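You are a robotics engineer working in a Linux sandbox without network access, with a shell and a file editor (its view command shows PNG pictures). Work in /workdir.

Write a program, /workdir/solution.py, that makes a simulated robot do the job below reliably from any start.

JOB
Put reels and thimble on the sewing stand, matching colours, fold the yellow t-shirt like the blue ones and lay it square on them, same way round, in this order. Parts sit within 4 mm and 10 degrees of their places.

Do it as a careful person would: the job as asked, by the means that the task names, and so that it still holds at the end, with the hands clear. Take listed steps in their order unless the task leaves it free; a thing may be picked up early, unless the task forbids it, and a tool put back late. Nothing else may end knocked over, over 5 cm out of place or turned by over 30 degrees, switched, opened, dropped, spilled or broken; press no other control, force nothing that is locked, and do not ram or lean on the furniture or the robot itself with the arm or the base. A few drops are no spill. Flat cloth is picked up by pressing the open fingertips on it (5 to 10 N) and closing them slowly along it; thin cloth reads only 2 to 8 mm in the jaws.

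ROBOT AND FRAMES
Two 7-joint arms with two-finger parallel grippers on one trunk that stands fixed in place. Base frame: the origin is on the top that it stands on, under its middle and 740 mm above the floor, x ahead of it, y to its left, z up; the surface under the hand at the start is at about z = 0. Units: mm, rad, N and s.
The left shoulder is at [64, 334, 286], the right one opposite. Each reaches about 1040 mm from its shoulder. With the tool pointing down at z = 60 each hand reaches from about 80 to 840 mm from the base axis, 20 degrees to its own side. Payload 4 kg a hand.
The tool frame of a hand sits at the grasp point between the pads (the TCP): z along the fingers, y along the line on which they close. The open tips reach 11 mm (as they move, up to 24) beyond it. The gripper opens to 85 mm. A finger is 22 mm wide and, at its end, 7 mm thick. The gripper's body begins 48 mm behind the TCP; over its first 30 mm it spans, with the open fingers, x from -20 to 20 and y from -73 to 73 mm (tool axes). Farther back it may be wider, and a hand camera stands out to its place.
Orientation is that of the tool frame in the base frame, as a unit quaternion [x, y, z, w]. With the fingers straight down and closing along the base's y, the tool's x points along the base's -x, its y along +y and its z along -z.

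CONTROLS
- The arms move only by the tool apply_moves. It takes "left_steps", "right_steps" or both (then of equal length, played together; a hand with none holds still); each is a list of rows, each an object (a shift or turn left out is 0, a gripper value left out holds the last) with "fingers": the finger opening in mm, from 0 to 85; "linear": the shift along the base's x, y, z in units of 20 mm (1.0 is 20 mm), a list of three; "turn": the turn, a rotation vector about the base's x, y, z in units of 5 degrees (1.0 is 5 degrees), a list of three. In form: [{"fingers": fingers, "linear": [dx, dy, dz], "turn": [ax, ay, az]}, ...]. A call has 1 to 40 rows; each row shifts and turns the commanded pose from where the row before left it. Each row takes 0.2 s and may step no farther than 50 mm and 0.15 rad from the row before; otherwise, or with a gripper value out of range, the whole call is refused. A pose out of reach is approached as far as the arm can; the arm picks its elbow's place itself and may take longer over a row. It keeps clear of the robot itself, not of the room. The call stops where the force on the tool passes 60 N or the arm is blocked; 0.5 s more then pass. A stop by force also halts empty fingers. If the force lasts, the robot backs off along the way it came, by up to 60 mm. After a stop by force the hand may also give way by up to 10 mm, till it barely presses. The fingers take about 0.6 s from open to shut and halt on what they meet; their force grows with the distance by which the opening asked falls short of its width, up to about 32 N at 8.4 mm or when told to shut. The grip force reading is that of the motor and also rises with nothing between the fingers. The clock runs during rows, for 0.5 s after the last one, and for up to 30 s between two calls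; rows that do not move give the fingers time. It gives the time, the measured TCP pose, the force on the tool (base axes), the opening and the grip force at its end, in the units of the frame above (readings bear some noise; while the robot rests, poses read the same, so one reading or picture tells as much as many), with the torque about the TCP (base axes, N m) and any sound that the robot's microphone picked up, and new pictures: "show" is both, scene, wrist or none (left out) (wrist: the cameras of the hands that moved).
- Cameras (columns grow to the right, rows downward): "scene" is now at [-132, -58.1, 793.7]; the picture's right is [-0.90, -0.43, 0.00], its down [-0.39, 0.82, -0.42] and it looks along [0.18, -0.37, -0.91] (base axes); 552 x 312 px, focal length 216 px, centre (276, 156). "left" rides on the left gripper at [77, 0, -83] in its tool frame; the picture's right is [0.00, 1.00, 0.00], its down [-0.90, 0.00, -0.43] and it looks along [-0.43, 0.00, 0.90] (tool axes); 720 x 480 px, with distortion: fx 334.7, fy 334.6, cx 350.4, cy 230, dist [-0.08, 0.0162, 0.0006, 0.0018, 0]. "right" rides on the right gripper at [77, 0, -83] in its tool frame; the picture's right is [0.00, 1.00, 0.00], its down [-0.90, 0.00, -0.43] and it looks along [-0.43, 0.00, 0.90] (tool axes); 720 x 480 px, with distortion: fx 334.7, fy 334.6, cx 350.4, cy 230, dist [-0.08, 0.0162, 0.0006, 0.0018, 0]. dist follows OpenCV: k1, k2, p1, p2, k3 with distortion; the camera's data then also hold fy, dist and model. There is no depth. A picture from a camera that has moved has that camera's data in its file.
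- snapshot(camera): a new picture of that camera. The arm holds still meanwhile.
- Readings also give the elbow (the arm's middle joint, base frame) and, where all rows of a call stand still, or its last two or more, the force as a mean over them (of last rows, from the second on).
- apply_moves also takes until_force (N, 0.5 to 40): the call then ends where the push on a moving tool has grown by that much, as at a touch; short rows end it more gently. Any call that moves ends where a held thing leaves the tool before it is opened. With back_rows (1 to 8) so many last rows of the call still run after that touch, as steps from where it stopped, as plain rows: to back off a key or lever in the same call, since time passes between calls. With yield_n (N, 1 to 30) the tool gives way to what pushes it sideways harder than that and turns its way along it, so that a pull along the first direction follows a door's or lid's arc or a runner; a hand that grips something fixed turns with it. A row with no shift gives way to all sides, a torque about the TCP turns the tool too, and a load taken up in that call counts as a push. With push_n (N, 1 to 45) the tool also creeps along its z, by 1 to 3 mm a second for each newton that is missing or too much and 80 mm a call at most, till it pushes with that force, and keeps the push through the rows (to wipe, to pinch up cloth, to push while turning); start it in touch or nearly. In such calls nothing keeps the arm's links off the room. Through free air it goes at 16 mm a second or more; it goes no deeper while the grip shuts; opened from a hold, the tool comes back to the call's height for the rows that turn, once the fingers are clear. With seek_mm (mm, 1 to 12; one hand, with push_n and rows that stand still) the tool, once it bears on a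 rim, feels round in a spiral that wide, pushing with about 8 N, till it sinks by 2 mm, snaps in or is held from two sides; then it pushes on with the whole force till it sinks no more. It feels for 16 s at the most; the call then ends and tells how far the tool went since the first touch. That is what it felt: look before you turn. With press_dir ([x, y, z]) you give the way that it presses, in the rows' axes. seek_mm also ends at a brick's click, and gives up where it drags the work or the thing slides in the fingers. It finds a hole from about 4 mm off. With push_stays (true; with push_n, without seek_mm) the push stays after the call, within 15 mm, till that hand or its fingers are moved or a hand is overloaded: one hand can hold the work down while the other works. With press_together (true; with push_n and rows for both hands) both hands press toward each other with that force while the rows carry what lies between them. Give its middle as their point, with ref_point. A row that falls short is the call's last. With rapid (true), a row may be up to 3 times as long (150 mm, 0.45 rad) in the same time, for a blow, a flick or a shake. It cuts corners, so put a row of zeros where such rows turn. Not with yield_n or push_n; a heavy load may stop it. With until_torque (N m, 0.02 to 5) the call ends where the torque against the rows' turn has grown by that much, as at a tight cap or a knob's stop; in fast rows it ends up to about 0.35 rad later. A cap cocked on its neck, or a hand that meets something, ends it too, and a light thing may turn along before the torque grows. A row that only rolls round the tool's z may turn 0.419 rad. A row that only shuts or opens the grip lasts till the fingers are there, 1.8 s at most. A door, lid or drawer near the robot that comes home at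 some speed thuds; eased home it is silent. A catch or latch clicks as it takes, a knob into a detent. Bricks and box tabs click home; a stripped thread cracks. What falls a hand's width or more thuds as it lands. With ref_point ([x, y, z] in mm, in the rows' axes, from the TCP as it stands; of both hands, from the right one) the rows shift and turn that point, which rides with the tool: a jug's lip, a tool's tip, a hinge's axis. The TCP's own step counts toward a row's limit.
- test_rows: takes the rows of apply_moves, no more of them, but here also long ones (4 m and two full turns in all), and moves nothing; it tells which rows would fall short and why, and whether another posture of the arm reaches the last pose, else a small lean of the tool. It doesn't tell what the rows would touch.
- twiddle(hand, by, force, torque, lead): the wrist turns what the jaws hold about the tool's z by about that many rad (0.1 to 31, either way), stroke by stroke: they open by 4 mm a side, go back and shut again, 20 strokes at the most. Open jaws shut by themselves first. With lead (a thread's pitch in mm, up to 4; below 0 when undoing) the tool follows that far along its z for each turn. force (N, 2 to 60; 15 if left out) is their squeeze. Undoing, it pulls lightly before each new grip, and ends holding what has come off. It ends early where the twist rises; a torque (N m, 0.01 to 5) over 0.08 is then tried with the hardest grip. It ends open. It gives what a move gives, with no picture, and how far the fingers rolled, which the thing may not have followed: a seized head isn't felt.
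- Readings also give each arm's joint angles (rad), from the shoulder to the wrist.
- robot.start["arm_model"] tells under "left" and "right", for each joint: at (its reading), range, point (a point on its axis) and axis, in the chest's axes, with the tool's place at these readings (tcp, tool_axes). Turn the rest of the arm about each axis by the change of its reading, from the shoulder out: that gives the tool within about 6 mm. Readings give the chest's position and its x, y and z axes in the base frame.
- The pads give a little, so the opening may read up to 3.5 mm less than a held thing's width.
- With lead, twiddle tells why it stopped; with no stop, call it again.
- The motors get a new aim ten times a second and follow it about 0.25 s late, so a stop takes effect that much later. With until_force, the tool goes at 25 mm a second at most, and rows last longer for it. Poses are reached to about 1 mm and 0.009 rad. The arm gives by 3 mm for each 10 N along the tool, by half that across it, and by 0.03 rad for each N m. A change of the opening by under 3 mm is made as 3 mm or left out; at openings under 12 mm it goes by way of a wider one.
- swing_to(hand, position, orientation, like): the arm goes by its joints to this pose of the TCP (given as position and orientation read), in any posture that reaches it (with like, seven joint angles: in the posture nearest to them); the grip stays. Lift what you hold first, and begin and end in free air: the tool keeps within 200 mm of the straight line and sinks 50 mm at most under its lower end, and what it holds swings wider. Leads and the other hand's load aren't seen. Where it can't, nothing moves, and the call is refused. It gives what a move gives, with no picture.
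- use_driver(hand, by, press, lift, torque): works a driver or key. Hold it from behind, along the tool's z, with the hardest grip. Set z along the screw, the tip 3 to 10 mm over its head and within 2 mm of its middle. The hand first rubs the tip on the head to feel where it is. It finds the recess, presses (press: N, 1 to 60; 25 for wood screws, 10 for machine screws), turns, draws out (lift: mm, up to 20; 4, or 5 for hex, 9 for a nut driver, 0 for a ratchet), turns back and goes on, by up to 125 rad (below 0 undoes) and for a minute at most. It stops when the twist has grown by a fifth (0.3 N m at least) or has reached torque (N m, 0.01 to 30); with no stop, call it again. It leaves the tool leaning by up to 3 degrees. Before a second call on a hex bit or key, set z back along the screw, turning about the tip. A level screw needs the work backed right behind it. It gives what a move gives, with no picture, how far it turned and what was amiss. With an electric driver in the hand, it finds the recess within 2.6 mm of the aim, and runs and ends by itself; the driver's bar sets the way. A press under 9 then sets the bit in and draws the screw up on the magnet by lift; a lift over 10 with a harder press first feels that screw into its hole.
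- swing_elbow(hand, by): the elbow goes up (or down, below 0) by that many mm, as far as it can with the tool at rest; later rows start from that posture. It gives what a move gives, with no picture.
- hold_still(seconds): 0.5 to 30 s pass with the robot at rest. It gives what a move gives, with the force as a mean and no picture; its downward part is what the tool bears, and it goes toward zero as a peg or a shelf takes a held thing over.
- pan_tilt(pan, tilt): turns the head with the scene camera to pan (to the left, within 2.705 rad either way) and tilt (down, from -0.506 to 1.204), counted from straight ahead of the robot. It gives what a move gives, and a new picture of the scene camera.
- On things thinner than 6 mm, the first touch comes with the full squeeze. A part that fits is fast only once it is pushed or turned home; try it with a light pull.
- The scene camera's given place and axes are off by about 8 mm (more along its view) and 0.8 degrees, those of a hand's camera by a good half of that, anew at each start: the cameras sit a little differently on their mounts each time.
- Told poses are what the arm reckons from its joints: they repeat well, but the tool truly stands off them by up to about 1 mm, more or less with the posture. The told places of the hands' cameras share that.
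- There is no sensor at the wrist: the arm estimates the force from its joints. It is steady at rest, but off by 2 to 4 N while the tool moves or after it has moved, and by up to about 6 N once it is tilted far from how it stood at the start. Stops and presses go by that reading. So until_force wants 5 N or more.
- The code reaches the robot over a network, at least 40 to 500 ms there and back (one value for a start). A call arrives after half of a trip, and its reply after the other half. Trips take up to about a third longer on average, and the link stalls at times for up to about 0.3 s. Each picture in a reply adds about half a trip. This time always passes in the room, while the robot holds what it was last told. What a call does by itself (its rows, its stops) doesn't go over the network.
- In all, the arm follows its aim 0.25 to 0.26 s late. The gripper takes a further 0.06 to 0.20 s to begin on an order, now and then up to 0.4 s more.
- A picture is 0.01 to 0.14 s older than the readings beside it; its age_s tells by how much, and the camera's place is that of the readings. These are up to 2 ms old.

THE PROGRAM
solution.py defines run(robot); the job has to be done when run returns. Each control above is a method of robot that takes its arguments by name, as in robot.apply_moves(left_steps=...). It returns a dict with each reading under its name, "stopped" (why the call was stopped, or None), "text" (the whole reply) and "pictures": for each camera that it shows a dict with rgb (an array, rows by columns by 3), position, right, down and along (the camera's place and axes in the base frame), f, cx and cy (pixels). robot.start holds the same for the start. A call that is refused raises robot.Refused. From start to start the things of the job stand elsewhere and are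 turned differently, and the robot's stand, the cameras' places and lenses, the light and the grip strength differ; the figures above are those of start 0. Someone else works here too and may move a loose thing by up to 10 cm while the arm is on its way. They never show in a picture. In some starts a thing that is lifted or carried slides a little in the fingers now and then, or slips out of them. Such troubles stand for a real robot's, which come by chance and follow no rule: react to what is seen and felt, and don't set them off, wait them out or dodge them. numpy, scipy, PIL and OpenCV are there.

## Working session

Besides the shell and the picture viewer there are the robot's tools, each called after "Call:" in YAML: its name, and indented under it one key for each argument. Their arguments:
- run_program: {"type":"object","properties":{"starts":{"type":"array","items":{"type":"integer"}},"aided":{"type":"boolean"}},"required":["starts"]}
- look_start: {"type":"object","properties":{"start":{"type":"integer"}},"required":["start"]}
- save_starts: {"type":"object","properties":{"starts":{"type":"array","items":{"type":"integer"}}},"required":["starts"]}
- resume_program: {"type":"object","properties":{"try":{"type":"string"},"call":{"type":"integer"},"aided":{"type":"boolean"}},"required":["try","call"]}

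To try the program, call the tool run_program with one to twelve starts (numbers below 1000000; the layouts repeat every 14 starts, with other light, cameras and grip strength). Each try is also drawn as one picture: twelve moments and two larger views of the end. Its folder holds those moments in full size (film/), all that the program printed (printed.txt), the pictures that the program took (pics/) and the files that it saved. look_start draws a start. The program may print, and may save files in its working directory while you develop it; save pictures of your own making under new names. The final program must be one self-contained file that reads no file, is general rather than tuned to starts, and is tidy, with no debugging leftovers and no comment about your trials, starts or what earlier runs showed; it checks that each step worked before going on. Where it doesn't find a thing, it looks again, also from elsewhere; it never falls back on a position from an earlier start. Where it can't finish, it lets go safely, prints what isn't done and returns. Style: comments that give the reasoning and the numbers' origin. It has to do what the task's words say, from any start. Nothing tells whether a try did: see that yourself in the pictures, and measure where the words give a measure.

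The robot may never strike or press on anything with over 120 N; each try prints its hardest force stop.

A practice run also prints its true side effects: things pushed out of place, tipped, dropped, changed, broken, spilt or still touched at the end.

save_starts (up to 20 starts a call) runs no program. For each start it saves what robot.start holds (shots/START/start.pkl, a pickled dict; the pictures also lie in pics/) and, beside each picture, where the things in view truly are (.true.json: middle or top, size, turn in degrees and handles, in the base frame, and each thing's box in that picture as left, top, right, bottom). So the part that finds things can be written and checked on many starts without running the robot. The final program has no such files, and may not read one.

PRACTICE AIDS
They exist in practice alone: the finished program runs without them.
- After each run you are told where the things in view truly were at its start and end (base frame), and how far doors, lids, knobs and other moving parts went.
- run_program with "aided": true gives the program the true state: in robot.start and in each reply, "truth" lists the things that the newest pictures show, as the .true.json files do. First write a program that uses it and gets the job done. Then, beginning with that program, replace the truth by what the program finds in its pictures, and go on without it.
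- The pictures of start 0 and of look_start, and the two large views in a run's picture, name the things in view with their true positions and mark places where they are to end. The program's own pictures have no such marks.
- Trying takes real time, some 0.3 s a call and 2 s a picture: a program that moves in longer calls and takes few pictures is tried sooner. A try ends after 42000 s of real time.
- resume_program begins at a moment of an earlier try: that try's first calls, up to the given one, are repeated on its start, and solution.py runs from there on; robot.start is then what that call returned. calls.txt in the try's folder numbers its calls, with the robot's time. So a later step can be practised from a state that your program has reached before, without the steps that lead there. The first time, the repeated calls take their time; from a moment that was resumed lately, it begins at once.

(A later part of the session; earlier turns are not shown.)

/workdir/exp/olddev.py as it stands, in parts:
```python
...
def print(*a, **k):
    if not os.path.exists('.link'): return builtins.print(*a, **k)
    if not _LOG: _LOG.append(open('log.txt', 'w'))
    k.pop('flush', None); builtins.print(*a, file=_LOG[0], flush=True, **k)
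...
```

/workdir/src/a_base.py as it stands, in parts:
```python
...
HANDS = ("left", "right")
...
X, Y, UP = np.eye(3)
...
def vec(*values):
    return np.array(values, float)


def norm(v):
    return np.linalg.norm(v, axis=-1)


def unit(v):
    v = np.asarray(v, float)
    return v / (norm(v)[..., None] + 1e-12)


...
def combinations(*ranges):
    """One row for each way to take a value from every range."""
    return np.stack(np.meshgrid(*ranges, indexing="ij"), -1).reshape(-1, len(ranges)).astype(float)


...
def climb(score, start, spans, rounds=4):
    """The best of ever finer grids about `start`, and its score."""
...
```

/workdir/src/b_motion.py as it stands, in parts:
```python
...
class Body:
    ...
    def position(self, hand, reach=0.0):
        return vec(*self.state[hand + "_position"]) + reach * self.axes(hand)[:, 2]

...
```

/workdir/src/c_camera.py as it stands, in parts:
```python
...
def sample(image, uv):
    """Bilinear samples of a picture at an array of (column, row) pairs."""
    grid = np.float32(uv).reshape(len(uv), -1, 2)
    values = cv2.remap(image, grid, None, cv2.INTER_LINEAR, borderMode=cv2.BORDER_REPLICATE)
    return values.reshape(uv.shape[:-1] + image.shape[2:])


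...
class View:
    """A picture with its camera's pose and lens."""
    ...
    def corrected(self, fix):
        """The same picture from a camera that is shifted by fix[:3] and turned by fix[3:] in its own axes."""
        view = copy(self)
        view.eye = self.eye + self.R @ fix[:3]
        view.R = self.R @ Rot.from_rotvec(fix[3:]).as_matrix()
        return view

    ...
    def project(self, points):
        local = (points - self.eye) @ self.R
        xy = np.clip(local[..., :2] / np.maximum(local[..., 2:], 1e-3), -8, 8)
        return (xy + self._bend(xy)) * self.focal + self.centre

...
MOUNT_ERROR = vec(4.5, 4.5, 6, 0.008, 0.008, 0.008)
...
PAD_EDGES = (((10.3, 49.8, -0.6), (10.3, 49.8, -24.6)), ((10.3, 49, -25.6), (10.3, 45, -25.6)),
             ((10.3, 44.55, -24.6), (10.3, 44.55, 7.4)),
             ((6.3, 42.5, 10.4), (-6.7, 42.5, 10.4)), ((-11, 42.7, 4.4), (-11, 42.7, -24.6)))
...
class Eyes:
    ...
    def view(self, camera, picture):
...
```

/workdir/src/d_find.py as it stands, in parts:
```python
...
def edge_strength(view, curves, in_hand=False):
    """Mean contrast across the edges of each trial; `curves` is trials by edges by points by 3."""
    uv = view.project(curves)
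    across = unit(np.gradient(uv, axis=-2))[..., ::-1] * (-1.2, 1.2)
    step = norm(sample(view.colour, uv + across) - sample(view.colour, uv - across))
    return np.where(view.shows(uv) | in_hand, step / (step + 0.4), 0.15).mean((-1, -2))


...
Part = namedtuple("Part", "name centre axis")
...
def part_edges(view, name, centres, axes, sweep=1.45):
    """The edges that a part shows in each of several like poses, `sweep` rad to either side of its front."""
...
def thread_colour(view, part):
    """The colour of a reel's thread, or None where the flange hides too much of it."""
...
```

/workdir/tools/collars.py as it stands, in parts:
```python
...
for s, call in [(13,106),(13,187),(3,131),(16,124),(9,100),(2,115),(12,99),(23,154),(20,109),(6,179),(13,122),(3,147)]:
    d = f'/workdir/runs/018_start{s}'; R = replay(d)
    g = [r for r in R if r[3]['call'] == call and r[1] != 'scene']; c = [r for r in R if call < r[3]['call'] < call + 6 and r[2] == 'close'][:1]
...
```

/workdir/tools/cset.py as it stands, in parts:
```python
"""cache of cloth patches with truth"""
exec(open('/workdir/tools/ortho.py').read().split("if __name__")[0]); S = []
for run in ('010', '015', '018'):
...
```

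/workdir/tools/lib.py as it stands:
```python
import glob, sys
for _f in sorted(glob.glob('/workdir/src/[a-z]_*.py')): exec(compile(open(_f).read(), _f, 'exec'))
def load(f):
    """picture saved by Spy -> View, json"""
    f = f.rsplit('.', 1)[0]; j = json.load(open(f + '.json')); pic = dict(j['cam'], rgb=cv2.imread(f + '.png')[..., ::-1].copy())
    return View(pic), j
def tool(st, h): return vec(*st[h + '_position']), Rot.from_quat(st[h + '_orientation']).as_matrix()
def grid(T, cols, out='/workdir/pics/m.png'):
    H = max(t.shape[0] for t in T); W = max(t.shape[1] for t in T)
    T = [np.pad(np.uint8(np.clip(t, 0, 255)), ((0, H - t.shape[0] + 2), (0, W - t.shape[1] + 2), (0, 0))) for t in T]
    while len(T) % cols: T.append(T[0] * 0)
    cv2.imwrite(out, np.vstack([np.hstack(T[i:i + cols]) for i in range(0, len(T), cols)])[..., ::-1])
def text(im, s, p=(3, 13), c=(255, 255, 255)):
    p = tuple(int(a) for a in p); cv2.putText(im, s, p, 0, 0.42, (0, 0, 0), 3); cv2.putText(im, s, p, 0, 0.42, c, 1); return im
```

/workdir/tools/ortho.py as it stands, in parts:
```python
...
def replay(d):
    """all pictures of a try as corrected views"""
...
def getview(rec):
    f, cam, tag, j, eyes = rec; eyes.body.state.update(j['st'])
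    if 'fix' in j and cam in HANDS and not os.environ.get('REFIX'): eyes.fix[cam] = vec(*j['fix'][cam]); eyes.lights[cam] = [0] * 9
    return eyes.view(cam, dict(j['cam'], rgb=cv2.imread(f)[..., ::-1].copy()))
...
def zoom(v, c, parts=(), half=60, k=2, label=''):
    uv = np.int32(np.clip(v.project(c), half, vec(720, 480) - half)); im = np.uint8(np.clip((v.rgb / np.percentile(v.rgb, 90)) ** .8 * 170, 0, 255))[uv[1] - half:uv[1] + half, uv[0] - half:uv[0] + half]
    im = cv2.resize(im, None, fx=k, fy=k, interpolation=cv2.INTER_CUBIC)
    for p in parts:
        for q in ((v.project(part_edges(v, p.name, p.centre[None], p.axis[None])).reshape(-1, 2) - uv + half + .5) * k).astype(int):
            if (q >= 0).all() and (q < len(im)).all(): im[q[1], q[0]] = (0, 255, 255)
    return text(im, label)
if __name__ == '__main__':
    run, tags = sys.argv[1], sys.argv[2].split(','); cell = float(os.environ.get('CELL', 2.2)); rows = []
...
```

View /workdir/pics/m.png

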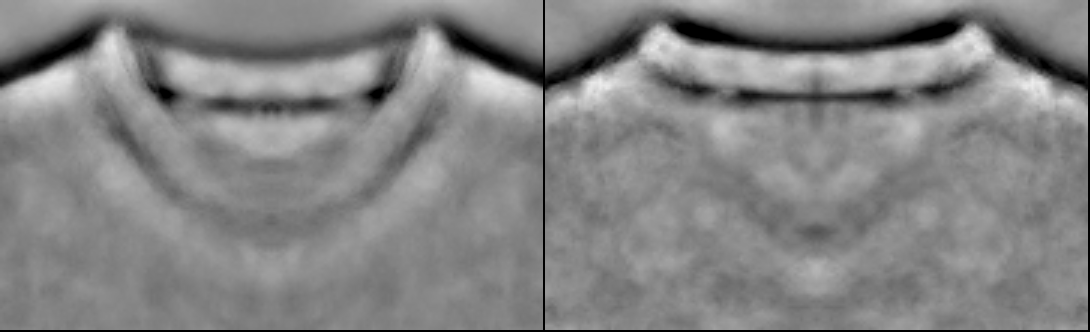

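```bash
cd /workdir && cat > /tmp/c5.py <<'E'
exec(open('/workdir/tools/lib.py').read()); out = pickle.load(open('/tmp/necks.pkl', 'rb'))
def ucurve(L, w, cl):
    L = cv2.GaussianBlur(L, (0, 0), 1.0)
    tr = combinations(np.arange(-6, 7, 1.5), np.arange(42, 68, 1.5), np.arange(-12, 13, 3), (57, 61, 65), (2.2, 2.7, 3.3))[:, :, None]; t = np.linspace(-.88, .88, 45)
    x = tr[:, 0] + t * tr[:, 3] + tr[:, 2] * (1 - t * t); y = tr[:, 1] * (np.abs(t) ** tr[:, 4] - 1)
    P = np.stack([x + 90, 20 - y], -1); n = unit(np.gradient(P, axis=1))[..., ::-1] * (-w, w)
    c = sample(L, P); v = np.minimum(sample(L, P + n), sample(L, P - n)) - c; v2 = (sample(L, P + n) + sample(L, P - n)) / 2 - c
    return np.clip(v, -cl, cl).mean(1).max(), np.clip(v2, -cl, cl).mean(1).max()
res = {}
for name, kind, face, sc, L in out:
    res.setdefault((kind, face), []).append((*ucurve(L, 4, .06), *ucurve(L, 5, .1), name))
for k in sorted(res):
    print(k)
    for j in range(4): print('   ', np.sort(np.int_(np.array([r[j] for r in res[k]]) * 1000)))
    R = sorted(res[k]); print('   ', [r[-1] for r in (R[:4] if k[1] == 1 else R[-3:])])
E
python3 /tmp/c5.py
```

```text
('close', np.int64(-1))
    [3 3]
    [20 21]
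    [10 13]
    [36 36]
    ['018/12 diag 136', '018/9 diag 100']
('close', np.int64(1))
    [40 40 42 44 48 49 50 54]
    [51 51 52 54 54 55 56 57]
    [63 64 66 71 74 76 78 78]
    [77 78 81 83 84 87 88 89]
    ['018/2 lay1 129', '018/2 diag 115', '018/20 lay1 123', '018/20 diag 109']
('far', np.int64(-1))
    [-8  0  0  0  1  1  1  2  2  3  4  9]
    [12 13 13 14 14 16 16 16 17 23 28 36]
    [-8  1  2  2  3  4  4  6  6  8 11 25]
    [15 16 18 18 19 20 22 23 23 37 46 59]
    ['015/20 diag 102', '015/30 diag 162', '010/160 flap2 51']
('far', np.int64(0))
    [-15  -9  -5  -4  -3  -3  -3  -1  -1   0   0   1  11  26]
    [10 12 12 14 15 16 17 19 20 21 23 28 37 51]
    [-17  -8  -4  -4  -4  -3   0   0   0   1   1   1  29  47]
    [13 15 15 19 19 23 25 28 29 33 33 44 63 75]
    ['015/41 lay1 126', '010/6 half 61', '015/13 diag 117']
('far', np.int64(1))
    [-2 -2  0  1  4 31 33 36 37 37 37 38 40 41 41 42 44 44 46 46 47 48 49 50]
    [18 18 20 23 24 44 49 49 50 50 50 50 51 51 52 52 53 53 54 54 54 55 56 57]
    [ 1  1  5  6 13 47 50 51 55 56 56 57 57 59 60 64 64 70 71 71 72 72 73 75]
    [27 31 31 32 36 68 72 72 72 73 73 75 75 76 78 79 81 82 83 83 85 86 86 89]
    ['010/76 diag 26', '010/104 flap1 42', '010/48 flap1 43', '010/160 flap1 42']
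```

```bash
cd /workdir && cat >> /tmp/c5.py <<'E'
T = []
for name, kind, face, sc, L in out:
    u = ucurve(L, 4, .06)[0]
    if kind == 'far' and (face == 1 and u < .034 or face != 1 and u > .008): T.append(text(np.uint8(np.clip(np.dstack([cv2.resize(128 + 300 * (L - np.median(L)), None, fx=1.7, fy=1.7)] * 3), 0, 255)), f'{name} {face} {u:.3f} {sc:.2f}'))
grid(T, 5)
E
python3 /tmp/c5.py >/dev/null
```

```text
(no output)
```

View /workdir/pics/m.png

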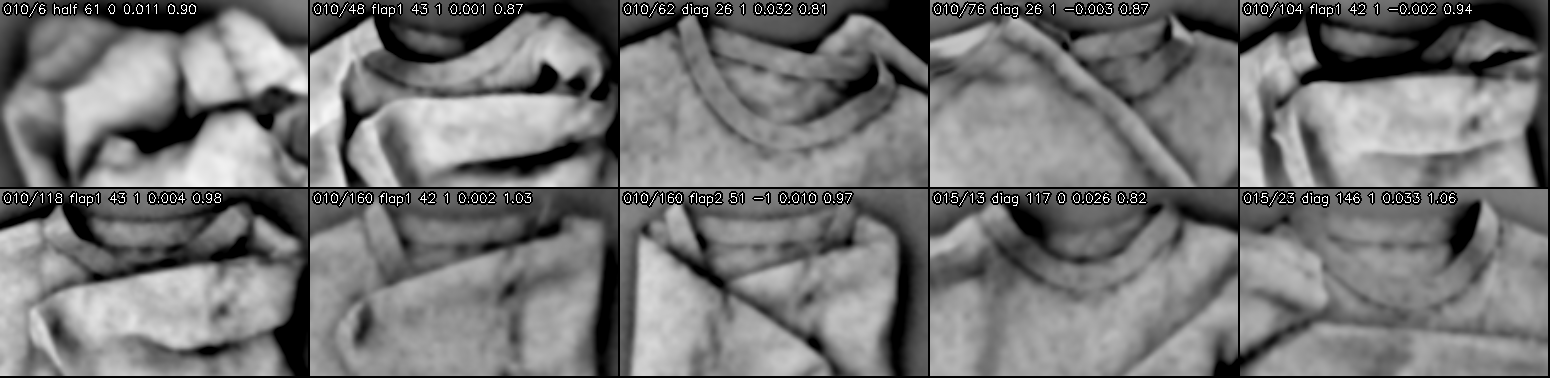

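```bash
cd /workdir && grep -v " pic " runs/018_start6/log.txt | sed '/PILE/,$d' | sed 's/ q\[[^]]*\]//g; s/ F\[[^]]*\]//g' | cut -c1-150 | tail -n +48 | head -75
```

```text
#48 pick 1 t104 +1.2 r1 r:[457,-529,71] w50.8  
#49 pick 9 t107 +2.6 r2 r:[457,-528,25] w50.8  
#50 pick 1 t108 +1.4 r1 r:[457,-528,26] w27.6  
#51 pick 3 t110 +1.3 r1 r:[456,-528,110] w27.6  
#52 seat 5 t113 +2.8 r3 r:[314,-673,109] w27.6  
#54 insert 2 t114 +1.8 r2 r:[314,-672,84] w27.6  
#55 insert 1 t115 +1.0 r1 r:[314,-672,84] w27.6  
#56 insert 11 t118 +2.9 r4 r:[313,-673,42] w27.6  
   DOWN [0.  0.3 0.1]
#57 let_go 2 t120 +1.6 r2 r:[313,-673,40] w40.8  
#58 let_go 4 t122 +2.3 r2 r:[312,-673,139] w40.8  
#59 look_from 4 t128 +5.7 r4 r:[423,-656,72] w40.8  
#60 pick 1 t129 +1.1 r1 r:[423,-656,72] w40.8  
#61 pick 10 t132 +2.8 r2 r:[424,-656,25] w40.8  
#62 pick 1 t133 +1.4 r1 r:[424,-656,25] w19.2  
#63 pick 3 t135 +1.4 r2 r:[423,-656,109] w9.6 stopped in row 3 (right hand): the held thing left the tool 
#64 let_go 2 t136 +1.5 r1 r:[423,-656,109] w14.4  ['heard: thud, thud']
#65 let_go 2 t137 +1.2 r1 r:[423,-656,140] w14.4  
   TROUBLE stopped in row 3 (right hand): the held thing left the tool; the commanded pose is now the measured one
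#66 look_from 4 t140 +2.4 r2 r:[287,-640,172] w85.2  
#67 look_from 5 t143 +3.0 r3 r:[459,-694,182] w85.2  
#68 look_from 8 t146 +3.5 r2 r:[451,-649,181] w85.2  
#69 look_from 8 t149 +2.4 r2 r:[442,-605,181] w85.2  
#70 raise_elbow:swing_elbow 0 t153 +4.5 r3 r:[443,-605,181] w85.2  ['right hand out of reach, approached as far as the arm can: row 1']
#71 survey 9 t156 +3.3 r3 l:[372,31,419] w85.2 r:[396,-643,300] w85.2  
#72 survey 9 t159 +2.6 r3 l:[350,-109,420] w85.2 r:[351,-681,421] w85.2  
#73 survey 7 t162 +3.4 r3 l:[350,177,419] w85.2 r:[349,-394,419] w85.2  
#74 look_from 9 t168 +5.7 r5 r:[355,-217,182] w85.2  
#75 look_from 8 t171 +2.8 r2 r:[318,-194,183] w85.2  
#76 look_from 8 t173 +2.4 r2 r:[280,-170,182] w85.2  
#77 look_from 10 t184 +10.2 r7 r:[394,-381,182] w85.2  
#78 look_from 8 t186 +2.8 r2 r:[386,-426,181] w85.2  
#79 look_from 7 t188 +2.1 r2 r:[379,-466,181] w85.2  
#80 look_from 9 t198 +9.9 r8 r:[225,-202,149] w85.2  
#81 look_from 14 t202 +4.2 r4 r:[273,-366,181] w85.2  
   TROUBLE the thimble part is not to be seen
#82 look_from 7 t211 +8.5 r6 r:[286,-640,172] w85.2  
#83 survey 9 t215 +3.8 r4 l:[459,-108,421] w85.2 r:[461,-681,420] w85.2  
#84 survey 7 t218 +3.4 r4 l:[460,177,420] w85.2 r:[460,-396,420] w85.2  
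#85 look_from 6 t224 +5.6 r4 r:[413,-420,182] w85.2  
#86 look_from 8 t227 +2.8 r2 r:[375,-446,182] w85.2  
#87 look_from 7 t229 +2.2 r2 r:[343,-471,182] w85.2  
#88 look_from 8 t238 +8.8 r6 r:[350,-334,183] w85.2  
#89 look_from 7 t240 +2.3 r2 r:[358,-214,183] w85.2  
#90 look_from 8 t243 +2.7 r2 r:[320,-190,182] w85.2  
#91 look_from 8 t245 +2.4 r3 r:[282,-166,181] w85.2  
#92 look_from 11 t256 +10.8 r9 r:[208,-498,148] w85.2  
#93 look_from 8 t259 +2.9 r2 r:[272,-392,148] w85.2  
#94 look_from 8 t262 +3.1 r3 r:[333,-288,148] w85.2  
   TROUBLE the thimble part is not to be seen
#95 look_from 14 t271 +8.8 r7 r:[322,-376,154] w85.2  
#96 look_from 14 t275 +4.4 r3 r:[311,-462,158] w85.2  
#97 look_from 14 t279 +3.6 r3 r:[300,-551,164] w85.2  
#98 look_from 14 t282 +3.5 r3 r:[289,-640,169] w85.2  
#99 raise_elbow:swing_elbow 0 t284 +1.7 r1 r:[289,-639,170] w85.2  ['right hand out of reach, approached as far as the arm can: row 1']
#100 survey 13 t287 +3.5 r4 l:[401,-110,419] w85.2 r:[400,-681,421] w85.2  
#101 survey 7 t291 +3.4 r3 l:[400,177,420] w85.2 r:[400,-396,420] w85.2  
#102 look_from 7 t296 +4.9 r4 r:[358,-213,182] w85.2  
#103 look_from 8 t298 +2.7 r2 r:[320,-189,182] w85.2  
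#104 look_from 8 t301 +2.4 r2 r:[282,-166,182] w85.2  
#105 look_from 10 t311 +10.5 r8 r:[395,-378,182] w85.2  
#106 look_from 8 t314 +2.7 r2 r:[386,-424,181] w85.2  
#107 look_from 7 t316 +2.2 r2 r:[378,-465,181] w85.2  
#108 look_from 10 t326 +9.7 r7 r:[211,-210,148] w85.2  
#109 raise_elbow:swing_elbow 0 t329 +2.8 r2 r:[211,-210,148] w85.2  ['right hand out of reach, approached as far as the arm can: row 1']
#110 look_from 15 t333 +4.1 r4 r:[259,-374,182] w85.2  
   TROUBLE the thimble part is not to be seen
#111 look_from 7 t341 +8.7 r6 r:[286,-640,172] w85.2  
#112 survey 8 t345 +3.6 r3 l:[374,26,421] w85.2 r:[321,-662,303] w85.2  
#113 survey 7 t347 +2.1 r2 l:[350,-108,421] w85.2 r:[351,-681,419] w85.2  
#114 raise_elbow:swing_elbow 0 t349 +2.0 r1 l:[351,-108,421] w85.2  ['left hand out of reach, approached as far as the arm can: row 1']
#115 survey 7 t352 +2.9 r3 l:[350,176,420] w85.2 r:[350,-396,420] w85.2  
#116 look_from 7 t357 +5.2 r4 r:[458,-249,181] w85.2  
#117 look_from 8 t361 +3.5 r3 r:[450,-295,182] w85.2  
#118 look_from 7 t363 +2.2 r2 r:[442,-336,182] w85.2  
```

```bash
cd /workdir && f(){ grep -v " pic " $1 | sed '/PILE/,$d' | sed 's/ q\[[^]]*\]//g; s/ F\[[^]]*\]//g' | grep -v "look_from\|survey\|raise_elbow" | cut -c1-150; }; f runs/018_start26/log.txt | awk '/TROUBLE/{print prev2; print prev; print} {prev2=prev; prev=$0}' | head -50; echo; f runs/015_start6/log.txt | awk '/TROUBLE/{print prev2; print prev; print} {prev2=prev; prev=$0}' | head -40
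```

```text
#13 let_go 2 t36 +1.4 r1 r:[430,-678,72] w55.2  
#14 let_go 3 t38 +1.2 r1 r:[430,-677,141] w55.2  
   TROUBLE the red part is not where it was
#21 let_go 2 t62 +1.3 r1 r:[433,-677,72] w55.2  
#22 let_go 3 t63 +1.3 r1 r:[433,-677,140] w55.2  
   TROUBLE the red part is not where it was
#29 let_go 2 t87 +1.4 r1 r:[434,-677,73] w55.2  
#30 let_go 3 t88 +1.2 r1 r:[433,-677,140] w55.2  
   TROUBLE the red part is not where it was
#36 let_go 2 t110 +1.4 r1 r:[433,-676,72] w55.2  
#37 let_go 3 t111 +1.2 r1 r:[433,-676,140] w55.2  
   TROUBLE the red part is not where it was
#44 let_go 2 t136 +1.4 r1 r:[433,-676,73] w55.2  
#45 let_go 3 t137 +1.2 r1 r:[433,-677,140] w55.2  
   TROUBLE the red part is not where it was
#52 let_go 2 t159 +1.3 r1 r:[432,-677,72] w55.2  
#53 let_go 3 t160 +1.3 r1 r:[433,-677,141] w55.2  
   TROUBLE the red part is not where it was
#98 let_go 2 t289 +1.4 r1 r:[321,-534,72] w55.2  
#99 let_go 3 t290 +1.4 r1 r:[321,-533,141] w55.2  
   TROUBLE the white part is not where it was
#106 let_go 2 t315 +1.3 r1 r:[324,-533,73] w55.2  
#107 let_go 3 t316 +1.4 r1 r:[324,-533,140] w55.2  
   TROUBLE the white part is not where it was
#114 let_go 2 t340 +1.4 r1 r:[326,-533,72] w55.2  
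#115 let_go 3 t342 +1.4 r1 r:[326,-534,140] w55.2  
   TROUBLE the white part is not where it was
#122 let_go 2 t367 +1.4 r1 r:[326,-533,73] w55.2  
#123 let_go 3 t368 +1.2 r1 r:[327,-533,140] w55.2  
   TROUBLE the white part is not where it was
#130 let_go 2 t394 +1.4 r1 r:[326,-533,73] w55.2  
#131 let_go 3 t395 +1.4 r1 r:[327,-532,140] w55.2  
   TROUBLE the white part is not where it was
#139 let_go 2 t420 +1.4 r1 r:[326,-532,73] w55.2  
#140 let_go 3 t422 +1.3 r1 r:[325,-533,140] w55.2  
   TROUBLE the white part is not where it was
#147 let_go 2 t447 +1.2 r1 r:[326,-533,74] w55.2  
#148 let_go 3 t449 +1.4 r1 r:[326,-533,140] w55.2  
   TROUBLE the white part is not where it was

#40 let_go 2 t89 +1.4 r1 r:[406,-803,110] w23.2  
#41 let_go 2 t90 +1.2 r1 r:[405,-802,140] w23.2  
   TROUBLE stopped in row 3 (right hand): the held thing left the tool; the commanded pose is now the measured one
#55 let_go 2 t131 +1.4 r1 r:[194,-777,113] w33.2  
#56 let_go 2 t132 +1.1 r1 r:[194,-777,140] w33.2  
   TROUBLE stopped in row 7 (right hand): the held thing left the tool; the commanded pose is now the measured one
```

```bash
cd /workdir && ls runs/018_start26/*.png | sed -n 7,16p; grep -n "pic" runs/018_start26/log.txt | sed -n 8,16p; grep -B12 -m1 "white part" runs/018_start26/log.txt | cut -c1-150; python3 - <<'E'
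import json,glob
f=sorted(glob.glob('/workdir/runs/018_start26/v*.json'))
for k in (12,):
    j=json.load(open(f[k])); print({n:(t['centre'],t.get('tilt')) for n,t in j['truth'].items() if 'reel' in n or 'thimble' in n})
E
grep -v " pic " runs/015_start6/log.txt | sed '/PILE/,$d' | sed 's/ q\[[^]]*\]//g; s/ F\[[^]]*\]//g' | sed -n 38,95p | cut -c1-130
```

```text
runs/018_start26/v006_right_survey.png
runs/018_start26/v007_left_survey.png
runs/018_start26/v008_right_look_from.png
runs/018_start26/v009_right_look_from.png
runs/018_start26/v010_right_look_from.png
runs/018_start26/v011_right_look_from.png
runs/018_start26/v012_right_look_from.png
runs/018_start26/v013_right_look_from.png
runs/018_start26/v014_right_look_from.png
runs/018_start26/v015_right_look_from.png
17:#9 pic v008_right_look_from
19:#10 pic v009_right_look_from
21:#11 pic v010_right_look_from
23:#12 pic v011_right_look_from
28:#15 pic v012_right_look_from
30:#16 pic v013_right_look_from
34:#19 pic v014_right_look_from
36:#20 pic v015_right_look_from
41:#23 pic v016_right_look_from
#91 insert 3 t258 +1.8 r2 r:[194,-661,80] w26.0 F[1.6,0.6,0.0] q[-1.1,0.5,0.1,2.1,-0.1,0.5,0.1]  
#92 insert 1 t258 +0.8 r1 r:[195,-662,80] w26.0 F[1.4,0.6,-0.5] q[-1.1,0.5,0.1,2.1,-0.1,0.5,0.1]  
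#93 insert 11 t260 +1.4 r2 r:[194,-662,74] w26.0 F[1.0,0.9,-0.1] q[-1.1,0.5,0.1,2.1,-0.1,0.5,0.1] stopped in row 4 (right hand): TOUCH 
   DOWN [ -0.6   0.9 -36.8]
#94 insert 2 t279 +19.3 r51 r:[193,-659,40] w26.0 F[-1.1,-1.1,7.5] q[-1.1,0.6,0.1,2.2,-0.1,0.4,0.1]  ['the right tool went since the first touch: [-1.
   SEEK [ 0.8 -1.9 -2.3]
#95 let_go 2 t281 +2.0 r3 r:[193,-658,40] w40.5 F[0.7,-1.0,-0.1] q[-1.1,0.6,0.1,2.2,-0.1,0.4,0.1]  
#96 let_go 5 t283 +1.6 r1 r:[193,-657,137] w40.5 F[-0.8,0.9,-0.5] q[-1.1,0.3,0.1,2.1,-0.1,0.7,0.1]  
#97 look_from 6 t288 +5.0 r4 r:[321,-533,72] w50.4 F[1.7,0.7,0.5] q[-0.7,0.6,-0.0,2.0,-0.0,0.8,-0.1]  
#97 pic v041_right_look_from
#98 let_go 2 t289 +1.4 r1 r:[321,-534,72] w55.2 F[2.0,0.6,0.9] q[-0.7,0.6,-0.0,2.0,-0.0,0.8,-0.1]  
#99 let_go 3 t290 +1.4 r1 r:[321,-533,141] w55.2 F[0.6,-0.1,-0.7] q[-0.7,0.4,-0.0,1.9,-0.0,1.0,-0.1]  
   TROUBLE the white part is not where it was
{'green thread reel': ([382.0, -561.0, 19.0], 0), 'blue thread reel': ([403.0, -806.0, 19.0], 0), 'red thread reel': ([430.0, -678.0, 19.0], 0), 'white thread reel': ([322.0, -534.0, 19.0], 0), 'brass thimble': ([426.0, -447.0, 12.0], 0)}
#38 pick 1 t86 +1.3 r1 r:[406,-803,26] w27.6  
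#39 pick 3 t88 +1.5 r2 r:[406,-802,110] w18.4 stopped in row 3 (right hand): the held thing left the tool 
#40 let_go 2 t89 +1.4 r1 r:[406,-803,110] w23.2  
#41 let_go 2 t90 +1.2 r1 r:[405,-802,140] w23.2  
   TROUBLE stopped in row 3 (right hand): the held thing left the tool; the commanded pose is now the measured one
#42 look_from 5 t93 +2.2 r2 r:[287,-639,171] w85.2  
#43 look_from 7 t95 +2.6 r2 r:[459,-802,182] w85.2  
#44 look_from 13 t99 +3.9 r3 r:[402,-737,165] w85.2  
#45 look_from 13 t103 +4.2 r4 r:[347,-670,148] w85.2  
#46 look_from 17 t112 +8.5 r6 r:[394,-748,117] w52.0  
#47 raise_elbow:swing_elbow 0 t113 +1.3 r1 r:[394,-748,117] w52.0  ['right hand out of reach, approached as far as the arm can: ro
#48 look_from 16 t117 +3.9 r3 r:[432,-828,74] w52.0  
#49 pick 1 t118 +1.2 r1 r:[431,-825,73] w52.0  
#50 pick 10 t122 +3.5 r3 r:[430,-824,29] w52.0  
#51 pick 1 t123 +1.3 r1 r:[430,-824,29] w38.0  
#52 pick 3 t124 +1.4 r2 r:[431,-824,113] w38.0  
#53 set_down 12 t128 +3.5 r6 r:[254,-800,113] w38.0  
#54 set_down 12 t130 +2.1 r3 r:[194,-777,113] w28.0 stopped in row 7 (right hand): the held thing left the tool 
#55 let_go 2 t131 +1.4 r1 r:[194,-777,113] w33.2  
#56 let_go 2 t132 +1.1 r1 r:[194,-777,140] w33.2  
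   TROUBLE stopped in row 7 (right hand): the held thing left the tool; the commanded pose is now the measured one
#57 look_from 7 t136 +3.2 r3 r:[286,-640,172] w85.2  
#58 look_from 5 t139 +2.9 r3 r:[232,-814,182] w85.2  
#59 look_from 8 t142 +3.6 r2 r:[186,-806,181] w85.2  
#60 look_from 7 t144 +2.3 r2 r:[145,-799,181] w85.2  
#61 look_from 11 t152 +7.3 r5 r:[208,-787,180] w52.4  
#62 look_from 11 t155 +2.9 r3 r:[275,-782,73] w52.4  
#63 pick 1 t156 +1.2 r1 r:[278,-780,73] w52.4  
#64 pick 10 t159 +2.7 r2 r:[278,-779,28] w52.4  
#65 pick 1 t160 +1.4 r2 r:[278,-779,28] w38.0  
#66 pick 3 t161 +1.4 r3 r:[278,-779,112] w38.0  
#67 set_down 9 t164 +2.7 r5 r:[206,-770,112] w38.0  
#68 set_down 8 t166 +2.4 r5 r:[157,-762,50] w38.0  
#69 set_down 6 t168 +1.9 r3 r:[158,-761,28] w38.0  
#70 let_go 2 t170 +1.6 r2 r:[157,-762,28] w52.4  
#71 let_go 5 t172 +1.8 r1 r:[158,-762,141] w52.4  
#72 look_from 4 t174 +1.7 r2 r:[120,-799,181] w85.2  
#73 look_from 8 t176 +2.9 r2 r:[163,-791,181] w85.2  
#74 look_from 8 t179 +2.4 r2 r:[206,-781,183] w85.2  
#75 look_from 14 t185 +6.6 r7 r:[159,-760,72] w52.4  
#76 pick 1 t186 +1.1 r1 r:[161,-762,72] w52.4  
#77 pick 9 t189 +2.7 r2 r:[160,-761,28] w52.4  
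#78 pick 1 t191 +1.5 r2 r:[161,-762,28] w38.0  
#79 pick 3 t192 +1.4 r3 r:[161,-761,112] w38.0  
#80 set_down 9 t195 +2.9 r6 r:[163,-760,112] w38.0  
#81 set_down 9 t198 +2.5 r5 r:[162,-756,112] w38.0  
#82 set_down 9 t200 +2.6 r6 r:[161,-754,49] w38.0  
#83 set_down 6 t202 +1.9 r4 r:[161,-754,28] w38.0  
#84 let_go 2 t204 +1.6 r2 r:[161,-754,28] w52.0  
#85 let_go 5 t205 +1.8 r1 r:[161,-754,141] w52.0  
#86 look_from 10 t208 +3.0 r3 r:[213,-754,181] w84.8  
#87 look_from 8 t211 +2.8 r2 r:[177,-779,181] w84.8  
#88 look_from 8 t214 +2.4 r2 r:[142,-804,181] w84.8  
#89 look_from 4 t219 +5.3 r4 r:[158,-763,73] w52.0  
#90 pick 1 t220 +1.1 r1 r:[159,-766,73] w52.0  
#91 pick 10 t223 +2.8 r2 r:[159,-766,28] w52.0  
#92 pick 1 t224 +1.4 r1 r:[159,-765,28] w38.0  
#93 pick 3 t226 +1.4 r2 r:[159,-766,113] w38.0  
```

```bash
cd /workdir && cat > /tmp/b1.py <<'E'
exec(open('/workdir/tools/ortho.py').read().split("if __name__")[0]); T = []
R = replay('/workdir/runs/018_start26')
for r in R:
    if r[3]['call'] in (12, 20, 97, 105):
        v = getview(r); n = 'red' if r[3]['call'] < 50 else 'white'; c = vec(*r[3]['truth'][n + ' thread reel']['centre'])
        for d in ((0, 0, 0), (2, 0, 0)):
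            p = Part(n, c + d, UP); ce, st = climb(lambda c: edge_strength(v, part_edges(v, n, c, UP[None])), p.centre, (5, 5, 0))
            print(r[3]['call'], ce - c, round(st, 2), thread_colour(v, p._replace(centre=ce)), r[3]['fix'])
        T.append(cv2.resize(np.uint8(v.rgb), None, fx=.55, fy=.55)); T.append(zoom(v, c, [p._replace(centre=ce)], 66, 2))
grid(T, 4)
R = replay('/workdir/runs/015_start6')
for r in R:
    if r[3]['call'] in (62, 72, 75, 86, 89): print(r[3]['call'], {k: v for k, v in r[3]['truth']['blue thread reel'].items() if k in ('centre', 'tilt', 'yaw')})
E
python3 /tmp/b1.py
```

```text
12 [-1.4  3.   0. ] 0.36 red {'left': [0.9449612011229143, -0.4004731146335126, 1.5801878534656124, 0.00021934624206977857, 0.0011420960840615247, 0.001969400370143058], 'right': [-2.154200377609149, 5.354640743180938, 9.412418769574904, -0.0009688347054221543, -0.0033492914031130173, -0.0068416287834462824]}
12 [-1.4  3.   0. ] 0.36 red {'left': [0.9449612011229143, -0.4004731146335126, 1.5801878534656124, 0.00021934624206977857, 0.0011420960840615247, 0.001969400370143058], 'right': [-2.154200377609149, 5.354640743180938, 9.412418769574904, -0.0009688347054221543, -0.0033492914031130173, -0.0068416287834462824]}
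20 [-1.7  3.1  0. ] 0.35 red {'left': [0.9449612011229143, -0.4004731146335126, 1.5801878534656124, 0.00021934624206977857, 0.0011420960840615247, 0.001969400370143058], 'right': [-2.154200377609149, 5.354640743180938, 9.412418769574904, -0.0009688347054221543, -0.0033492914031130173, -0.0068416287834462824]}
20 [-1.6  3.1  0. ] 0.35 red {'left': [0.9449612011229143, -0.4004731146335126, 1.5801878534656124, 0.00021934624206977857, 0.0011420960840615247, 0.001969400370143058], 'right': [-2.154200377609149, 5.354640743180938, 9.412418769574904, -0.0009688347054221543, -0.0033492914031130173, -0.0068416287834462824]}
97 [-1.1  2.2  0. ] 0.34 white {'left': [0.9449612011229143, -0.4004731146335126, 1.5801878534656124, 0.00021934624206977857, 0.0011420960840615247, 0.001969400370143058], 'right': [-2.154200377609149, 5.354640743180938, 9.412418769574904, -0.0009688347054221543, -0.0033492914031130173, -0.0068416287834462824]}
97 [-1.1  2.2  0. ] 0.34 white {'left': [0.9449612011229143, -0.4004731146335126, 1.5801878534656124, 0.00021934624206977857, 0.0011420960840615247, 0.001969400370143058], 'right': [-2.154200377609149, 5.354640743180938, 9.412418769574904, -0.0009688347054221543, -0.0033492914031130173, -0.0068416287834462824]}
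105 [-1.7  2.5  0. ] 0.33 white {'left': [0.9449612011229143, -0.4004731146335126, 1.5801878534656124, 0.00021934624206977857, 0.0011420960840615247, 0.001969400370143058], 'right': [-2.154200377609149, 5.354640743180938, 9.412418769574904, -0.0009688347054221543, -0.0033492914031130173, -0.0068416287834462824]}
105 [-1.6  2.5  0. ] 0.33 white {'left': [0.9449612011229143, -0.4004731146335126, 1.5801878534656124, 0.00021934624206977857, 0.0011420960840615247, 0.001969400370143058], 'right': [-2.154200377609149, 5.354640743180938, 9.412418769574904, -0.0009688347054221543, -0.0033492914031130173, -0.0068416287834462824]}
62 {'centre': [270.0, -782.0, 13.0], 'yaw': 174.0, 'tilt': 90}
72 {'centre': [159.0, -756.0, 13.0], 'yaw': 68.0, 'tilt': 90}
75 {'centre': [159.0, -756.0, 13.0], 'yaw': 68.0, 'tilt': 90}
86 {'centre': [158.0, -760.0, 13.0], 'yaw': -112.0, 'tilt': 90}
89 {'centre': [158.0, -760.0, 13.0], 'yaw': -112.0, 'tilt': 90}
```

View /workdir/pics/m.png

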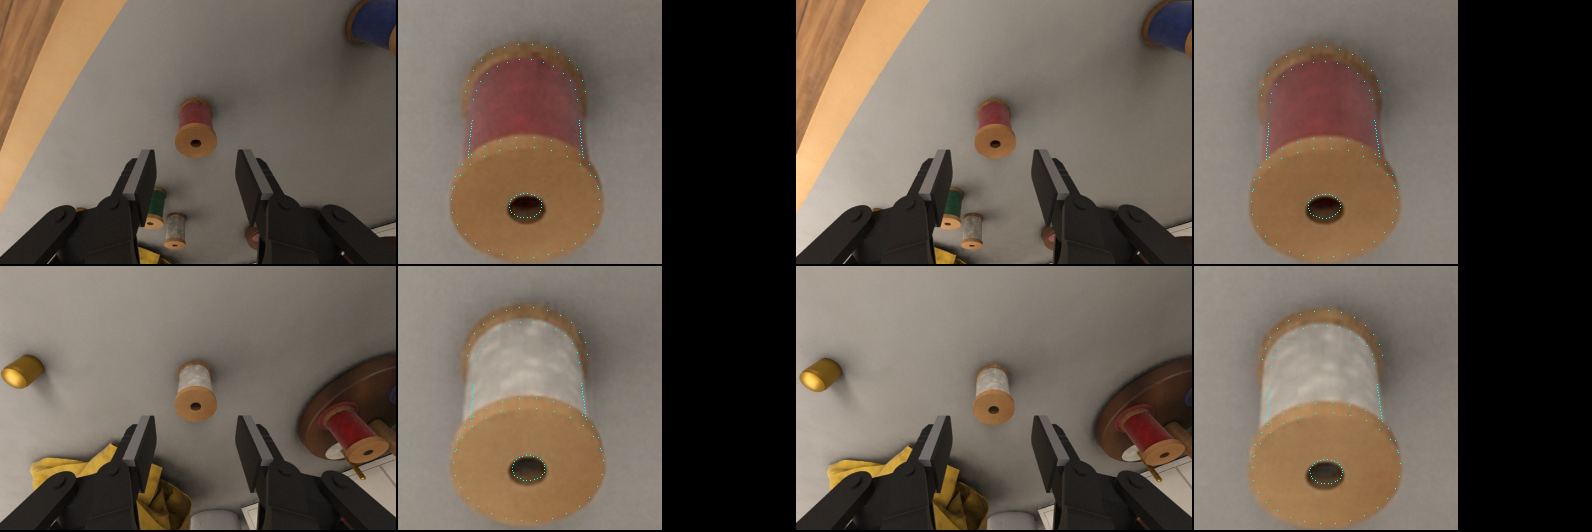

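```bash
cd /workdir && cat > /tmp/b2.py <<'E'
exec(open('/workdir/tools/ortho.py').read().split("if __name__")[0]); T = []
for s in (26, 9):
  R = replay(f'/workdir/runs/018_start{s}')
  for r in R:
    if r[3]['call'] in (9,) :
        v = getview(r); tcp, M = tool(r[3]['st'], 'right'); print(r[3]['cam']['f'], r[3]['cam']['cx'], r[3]['cam']['cy'], r[3]['fix']['right'], r[3]['st']['right_grip_width'])
        share_ = np.linspace(0, 1, 10)[:, None]; edges = np.array([vec(*a) + share_ * (vec(*b) - a) for a, b in PAD_EDGES])
        for side in (1, -1):
            uv = v.project(tcp + (edges * (1, side, 1)) @ M.T).reshape(-1, 2); c = np.int32(uv.mean(0)) - 50
            im = cv2.resize(np.uint8(np.clip((v.rgb / 200) ** .6 * 255, 0, 255))[c[1]:c[1] + 100, c[0]:c[0] + 100], None, fx=4, fy=4, interpolation=cv2.INTER_CUBIC)
            for q in np.int32((uv - c + .5) * 4): cv2.circle(im, tuple(int(a) for a in q), 1, (255, 0, 0), -1)
            T.append(im)
grid(T, 4)
# residual 3D offsets of upright reels in pick pictures, all starts
for d in sorted(glob.glob('/workdir/runs/018_start*')):
    out = []
    for r in replay(d):
        if r[2] == 'look_from' and r[3]['st'][r[1] + '_position'][2] < 80:
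            tcp = vec(*r[3]['st'][r[1] + '_position']); P = [(n, t) for n, t in r[3]['truth'].items() if 'reel' in n and norm(vec(*t['centre'][:2]) - tcp[:2]) < 30 and t['tilt'] < 5]
            if not P or len(out) > 3: continue
            v = getview(r); n = P[0][0].split()[0]; c = vec(*P[0][1]['centre'])
            f = lambda c: edge_strength(v, part_edges(v, n, c, UP[None])); a = climb(f, c, (5, 5, 0)); b = climb(f, a[0], (3, 3, 5), 5)
            out.append(f'{a[1]:.2f}>{b[1]:.2f} {np.round((b[0] - c) @ tool(r[3]["st"], r[1])[1], 0)}')
    print(d[-7:], np.round(r[3]['fix']['right'][:3], 1), *out)
E
python3 /tmp/b2.py
```

```text
334.7 350.4 230.0 [-2.2734723924287596, 5.061643319697717, 9.744344148772372, -0.0008514794220472884, -0.004707180129714706, -0.010473866497751469] 85.1
334.7 350.4 230.0 [2.8399637617121654, 1.2234483472521072, 8.365241122054494, 0.0001721884886124502, -0.001858573442147656, -0.007777791257845205] 85.2
start12 [ 4.2  0.5 -7.7] 0.43>0.43 [-1. -1.  1.] 0.45>0.45 [ 0. -1.  0.] 0.47>0.47 [-0. -1.  1.] 0.41>0.41 [-0. -1.  0.]
start13 [ 6.5  1.6 -1.8] 0.42>0.42 [-0. -0.  1.] 0.41>0.41 [-0. -1.  0.] 0.45>0.45 [ 1. -0. -0.] 0.40>0.40 [ 1. -0. -1.]
start16 [ 0.8  3.5 -1.1] 0.47>0.47 [ 1.  1. -1.] 0.43>0.43 [-0.  1. -0.] 0.45>0.45 [ 0.  1. -1.] 0.41>0.42 [ 1.  0. -2.]
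_start2 [-1.6  2.4 -2.8] 0.41>0.42 [1. 0. 1.] 0.39>0.40 [1. 0. 0.] 0.41>0.41 [ 1.  0. -0.] 0.38>0.39 [ 1.  1. -1.]
start20 [1.2 3.6 2.4] 0.43>0.43 [ 1. -0. -0.] 0.48>0.48 [ 1. -0. -1.] 0.47>0.47 [ 1. -0. -0.] 0.43>0.44 [ 1.  0. -2.]
start23 [0.5 3.2 2.3] 0.44>0.44 [-0. -1.  0.] 0.44>0.44 [ 1. -1. -1.] 0.45>0.45 [ 0. -0. -0.] 0.43>0.43 [ 0. -1. -0.]
start26 [-2.2  5.4  9.4] 0.36>0.42 [-1. -1. -5.] 0.35>0.42 [-1. -1. -5.] 0.35>0.42 [-1. -1. -5.] 0.35>0.42 [-1. -1. -5.]
start27 [-1.2 -2.4 -4.9] 0.44>0.44 [-0.  0.  1.] 0.44>0.44 [-1. -1.  1.] 0.47>0.47 [-0. -1. -0.] 0.45>0.45 [ 0. -1. -0.]
_start3 [-1.5 -0.9  5. ] 0.43>0.43 [ 0. -0.  0.] 0.42>0.42 [ 0.  0. -0.] 0.44>0.45 [ 1.  1. -1.] 0.40>0.40 [ 1. -0. -1.]
_start6 [ 1.5 -0.7  4.6] 0.45>0.45 [-0. -1.  0.] 0.48>0.48 [ 0. -1. -0.] 0.46>0.46 [ 0. -1.  0.] 0.44>0.44 [ 1. -1. -1.]
_start8 [-0.5  0.7 -1.1] 0.44>0.44 [ 1. -0. -0.] 0.48>0.48 [ 1.  1. -0.] 0.46>0.46 [ 1.  1. -1.] 0.43>0.43 [ 1. -0. -1.]
_start9 [2.8 1.6 8.7] 0.43>0.43 [-1. -0.  0.] 0.42>0.43 [-0. -0. -1.] 0.42>0.43 [ 0. -0. -2.] 0.39>0.39 [-0. -1. -1.]
```

View /workdir/pics/m.png

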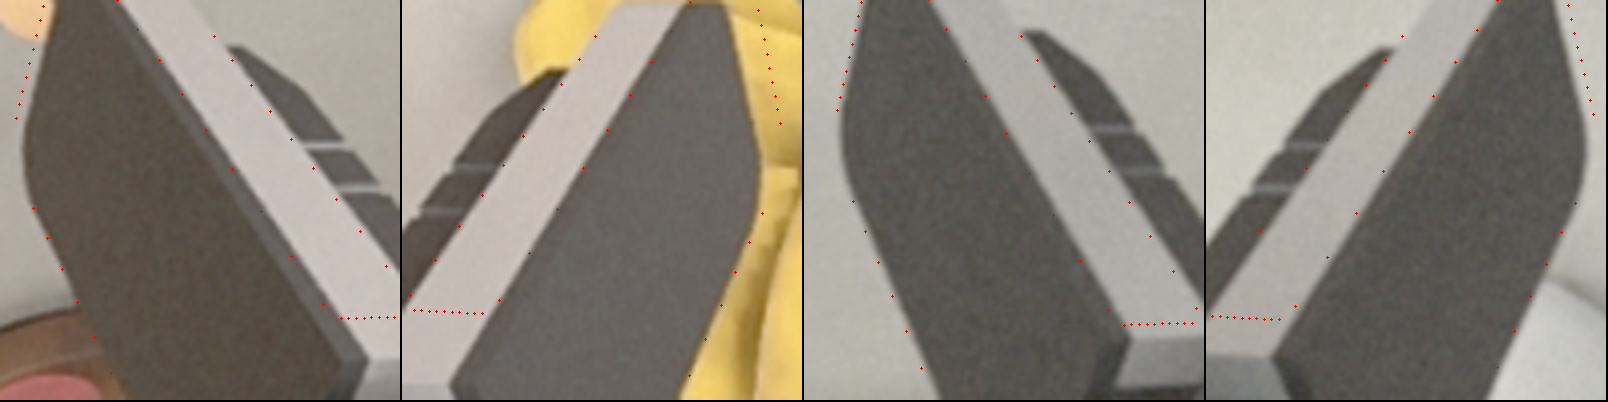

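```bash
cd /workdir && cat > tools/mfix.py <<'E'
exec(open('/workdir/tools/ortho.py').read().split("if __name__")[0])
def mount2(view, light, tcp, R, seeds=(-10, 0, 10)):
    share = np.linspace(0, 1, 10)[:, None]
    edges = np.array([vec(*a) + share * (vec(*b) - a) for a, b in PAD_EDGES])
    pads = [tcp + (edges * (1, side, 1)) @ R.T for side in (1, -1)]
    def refine(fix):
        for span, step in ((42, 1.0), (4, 0.25), (1.5, 0.125)):
            shifts = np.mgrid[-span:span + step:step, -span:span + step:step].reshape(2, -1).T[:, None]
            found, score = [], 0
            for side, pad in zip((1, -1), pads):
                uv = view.corrected(fix).project(pad)
                outward = (side * unit(np.gradient(uv, axis=1))[..., ::-1] * (-1, 1)).reshape(-1, 2)
                spots = uv.reshape(-1, 2) + shifts
                contrast = sample(light, spots + 1.2 * outward) - sample(light, spots - 1.2 * outward)
                scores = (contrast / np.sqrt(np.abs(contrast) + 0.05)).sum(1)
                found.append(spots[scores.argmax()].mean(0)); score += scores.max()
            def misfit(x):
                shown = [view.corrected(x * MOUNT_ERROR).project(pad).mean((0, 1)) for pad in pads]
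                return np.append((np.array(shown) - found) / 0.4, x)
            fix = least_squares(misfit, fix / MOUNT_ERROR).x * MOUNT_ERROR
        return score, fix
    return max((refine(vec(0, 0, z, 0, 0, 0)) for z in seeds), key=lambda f: f[0])
for d in sorted(glob.glob('/workdir/runs/01[358]_start*')):
    R = replay(d); out = []
    for hand in HANDS:
        G = [r for r in R if r[1] == hand and r[3]['st'][hand + '_grip_width'] > 84][:5]
        V = [View(dict(r[3]['cam'], rgb=cv2.imread(r[0])[..., ::-1].copy())) for r in G]; L = np.mean([v.colour[..., 2] for v in V], 0)
        a = mount2(V[-1], L, *tool(G[-1][3]['st'], hand), (0,)); b = mount2(V[-1], L, *tool(G[-1][3]['st'], hand))
        res = []
        for r in R:
          if r[1] == hand and r[2] == 'look_from' and r[3]['st'][hand + '_position'][2] < 80 and len(res) < 1:
            tcp = vec(*r[3]['st'][hand + '_position']); P = [(n, t) for n, t in r[3]['truth'].items() if 'reel' in n and norm(vec(*t['centre'][:2]) - tcp[:2]) < 30 and t['tilt'] < 5]
            if not P: continue
            r[3]['fix'] = {hand: b[1]}; v = getview(r); n = P[0][0].split()[0]; c = vec(*P[0][1]['centre'])
            f = lambda c: edge_strength(v, part_edges(v, n, c, UP[None])); e = climb(f, c, (5, 5, 0)); g = climb(f, e[0], (3, 3, 5), 5)
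            res.append(f'{e[1]:.2f} {np.round((g[0] - c) @ tool(r[3]["st"], hand)[1], 0)}')
        out.append(f'{hand[0]} {a[0]:.0f}>{b[0]:.0f} z {a[1][2]:.1f}>{b[1][2]:.1f} ' + ' '.join(res))
    print(d[14:], *out, sep=' | ')
E
time python3 tools/mfix.py
```

```text
013_start0 | l 86>86 z 1.8>1.8  | r 85>85 z -1.9>-1.9 0.43 [-2. -0.  1.]
013_start15 | l 70>80 z 7.6>8.2  | r 64>87 z -11.0>-12.3 0.45 [ 1.  1. -1.]
013_start16 | l 63>77 z -8.5>-9.5  | r 84>84 z -1.3>-1.3 0.46 [ 0.  0. -1.]
013_start22 | l 74>74 z 3.5>3.5  | r 87>87 z -4.2>-4.2 0.45 [ 2.  0. -2.]
013_start32 | l 78>83 z -4.9>-5.4  | r 81>81 z -4.9>-4.9 0.43 [ 0. -1. -1.]
013_start38 | l 73>73 z -3.9>-4.5 0.43 [ 1. -0. -2.] | r 74>78 z 5.4>5.9 0.48 [-0.  1. -1.]
013_start39 | l 62>62 z 2.1>2.1  | r 82>82 z 0.4>0.4 0.48 [ 1.  0. -1.]
013_start5 | l 71>79 z -7.7>-8.2 0.43 [ 1.  0. -1.] | r 82>83 z 5.2>5.4 
013_start54 | l 78>78 z -3.5>-3.5  | r 87>87 z -1.3>-1.3 0.47 [ 1. -0. -0.]
013_start55 | l 84>84 z 3.8>3.8  | r 71>71 z 4.9>4.9 0.45 [-0.  1.  0.]
013_start7 | l 83>83 z -0.9>-0.9 0.42 [ 2.  0. -2.] | r 80>80 z 0.5>0.5 
013_start9 | l 63>82 z 7.9>9.1  | r 63>80 z 9.0>10.3 0.39 [ 1.  0. -2.]
015_start0 | l 84>84 z 1.8>1.8  | r 82>82 z -2.2>-2.2 0.48 [-0.  1.  1.]
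015_start13 | l 87>87 z -1.3>-1.3  | r 72>72 z -2.0>-2.0 0.42 [0. 0. 0.]
015_start16 | l 59>73 z -8.5>-9.5  | r 82>82 z -0.9>-0.9 0.47 [ 1.  1. -1.]
015_start2 | l 76>76 z 3.8>3.8  | r 73>73 z -2.6>-2.6 0.42 [0. 0. 1.]
015_start20 | l 75>75 z 1.0>1.0  | r 82>82 z 2.4>2.4 0.43 [1. 0. 0.]
015_start23 | l 65>72 z 7.9>8.5  | r 79>79 z 2.3>2.3 0.45 [ 0. -0.  0.]
015_start27 | l 65>79 z 4.7>5.8  | r 78>78 z -4.6>-4.6 0.44 [-1.  0.  0.]
015_start30 | l 83>83 z -0.4>-0.4  | r 67>79 z -7.4>-8.2 0.45 [0. 0. 0.]
015_start41 | l 71>71 z 5.1>5.8  | r 80>80 z 1.5>1.5 0.43 [-0.  1.  1.]
015_start6 | l 73>73 z 2.7>2.7  | r 74>74 z 5.0>5.0 0.45 [-1. -0.  1.]
015_start8 | l 72>72 z -0.4>-0.4  | r 84>84 z -1.2>-1.2 0.44 [ 1.  0. -0.]
015_start9 | l 62>81 z 7.7>8.9  | r 57>77 z 8.3>9.9 0.42 [-0. -0.  1.]
018_start12 | l 75>75 z 3.2>3.2  | r 70>79 z -7.8>-8.5 0.43 [-1. -0.  0.]
018_start13 | l 85>85 z -1.5>-1.5  | r 72>72 z -1.8>-1.8 0.42 [ 0. -0.  0.]
018_start16 | l 61>73 z -8.6>-9.5  | r 82>82 z -1.1>-1.1 0.47 [ 1.  0. -1.]
018_start2 | l 76>76 z 3.9>3.9  | r 72>72 z -2.8>-2.8 0.42 [0. 0. 1.]
018_start20 | l 76>76 z 1.0>1.0  | r 82>82 z 2.4>2.4 0.43 [ 1. -0.  0.]
018_start23 | l 63>72 z 8.0>8.8  | r 79>79 z 2.3>2.3 0.44 [-0. -1.  0.]
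018_start26 | l 76>76 z 1.6>1.6  | r 51>75 z 10.5>13.0 0.42 [-1. -0. -1.]
018_start27 | l 69>82 z 5.1>5.9  | r 78>78 z -4.9>-4.9 0.44 [-0.  0.  1.]
018_start3 | l 80>84 z -7.5>-7.8  | r 80>80 z 4.9>5.4 0.43 [0. 0. 1.]
018_start6 | l 75>75 z 2.4>2.4  | r 74>74 z 4.6>4.6 0.45 [-0. -0.  0.]
018_start8 | l 73>73 z -0.7>-0.7  | r 83>83 z -1.1>-1.1 0.44 [ 1. -0. -1.]
018_start9 | l 60>79 z 7.7>9.0  | r 64>77 z 8.7>9.7 0.42 [-1. -0.  1.]
real	0m21.250s
user	0m21.842s
sys	0m0.540s
```

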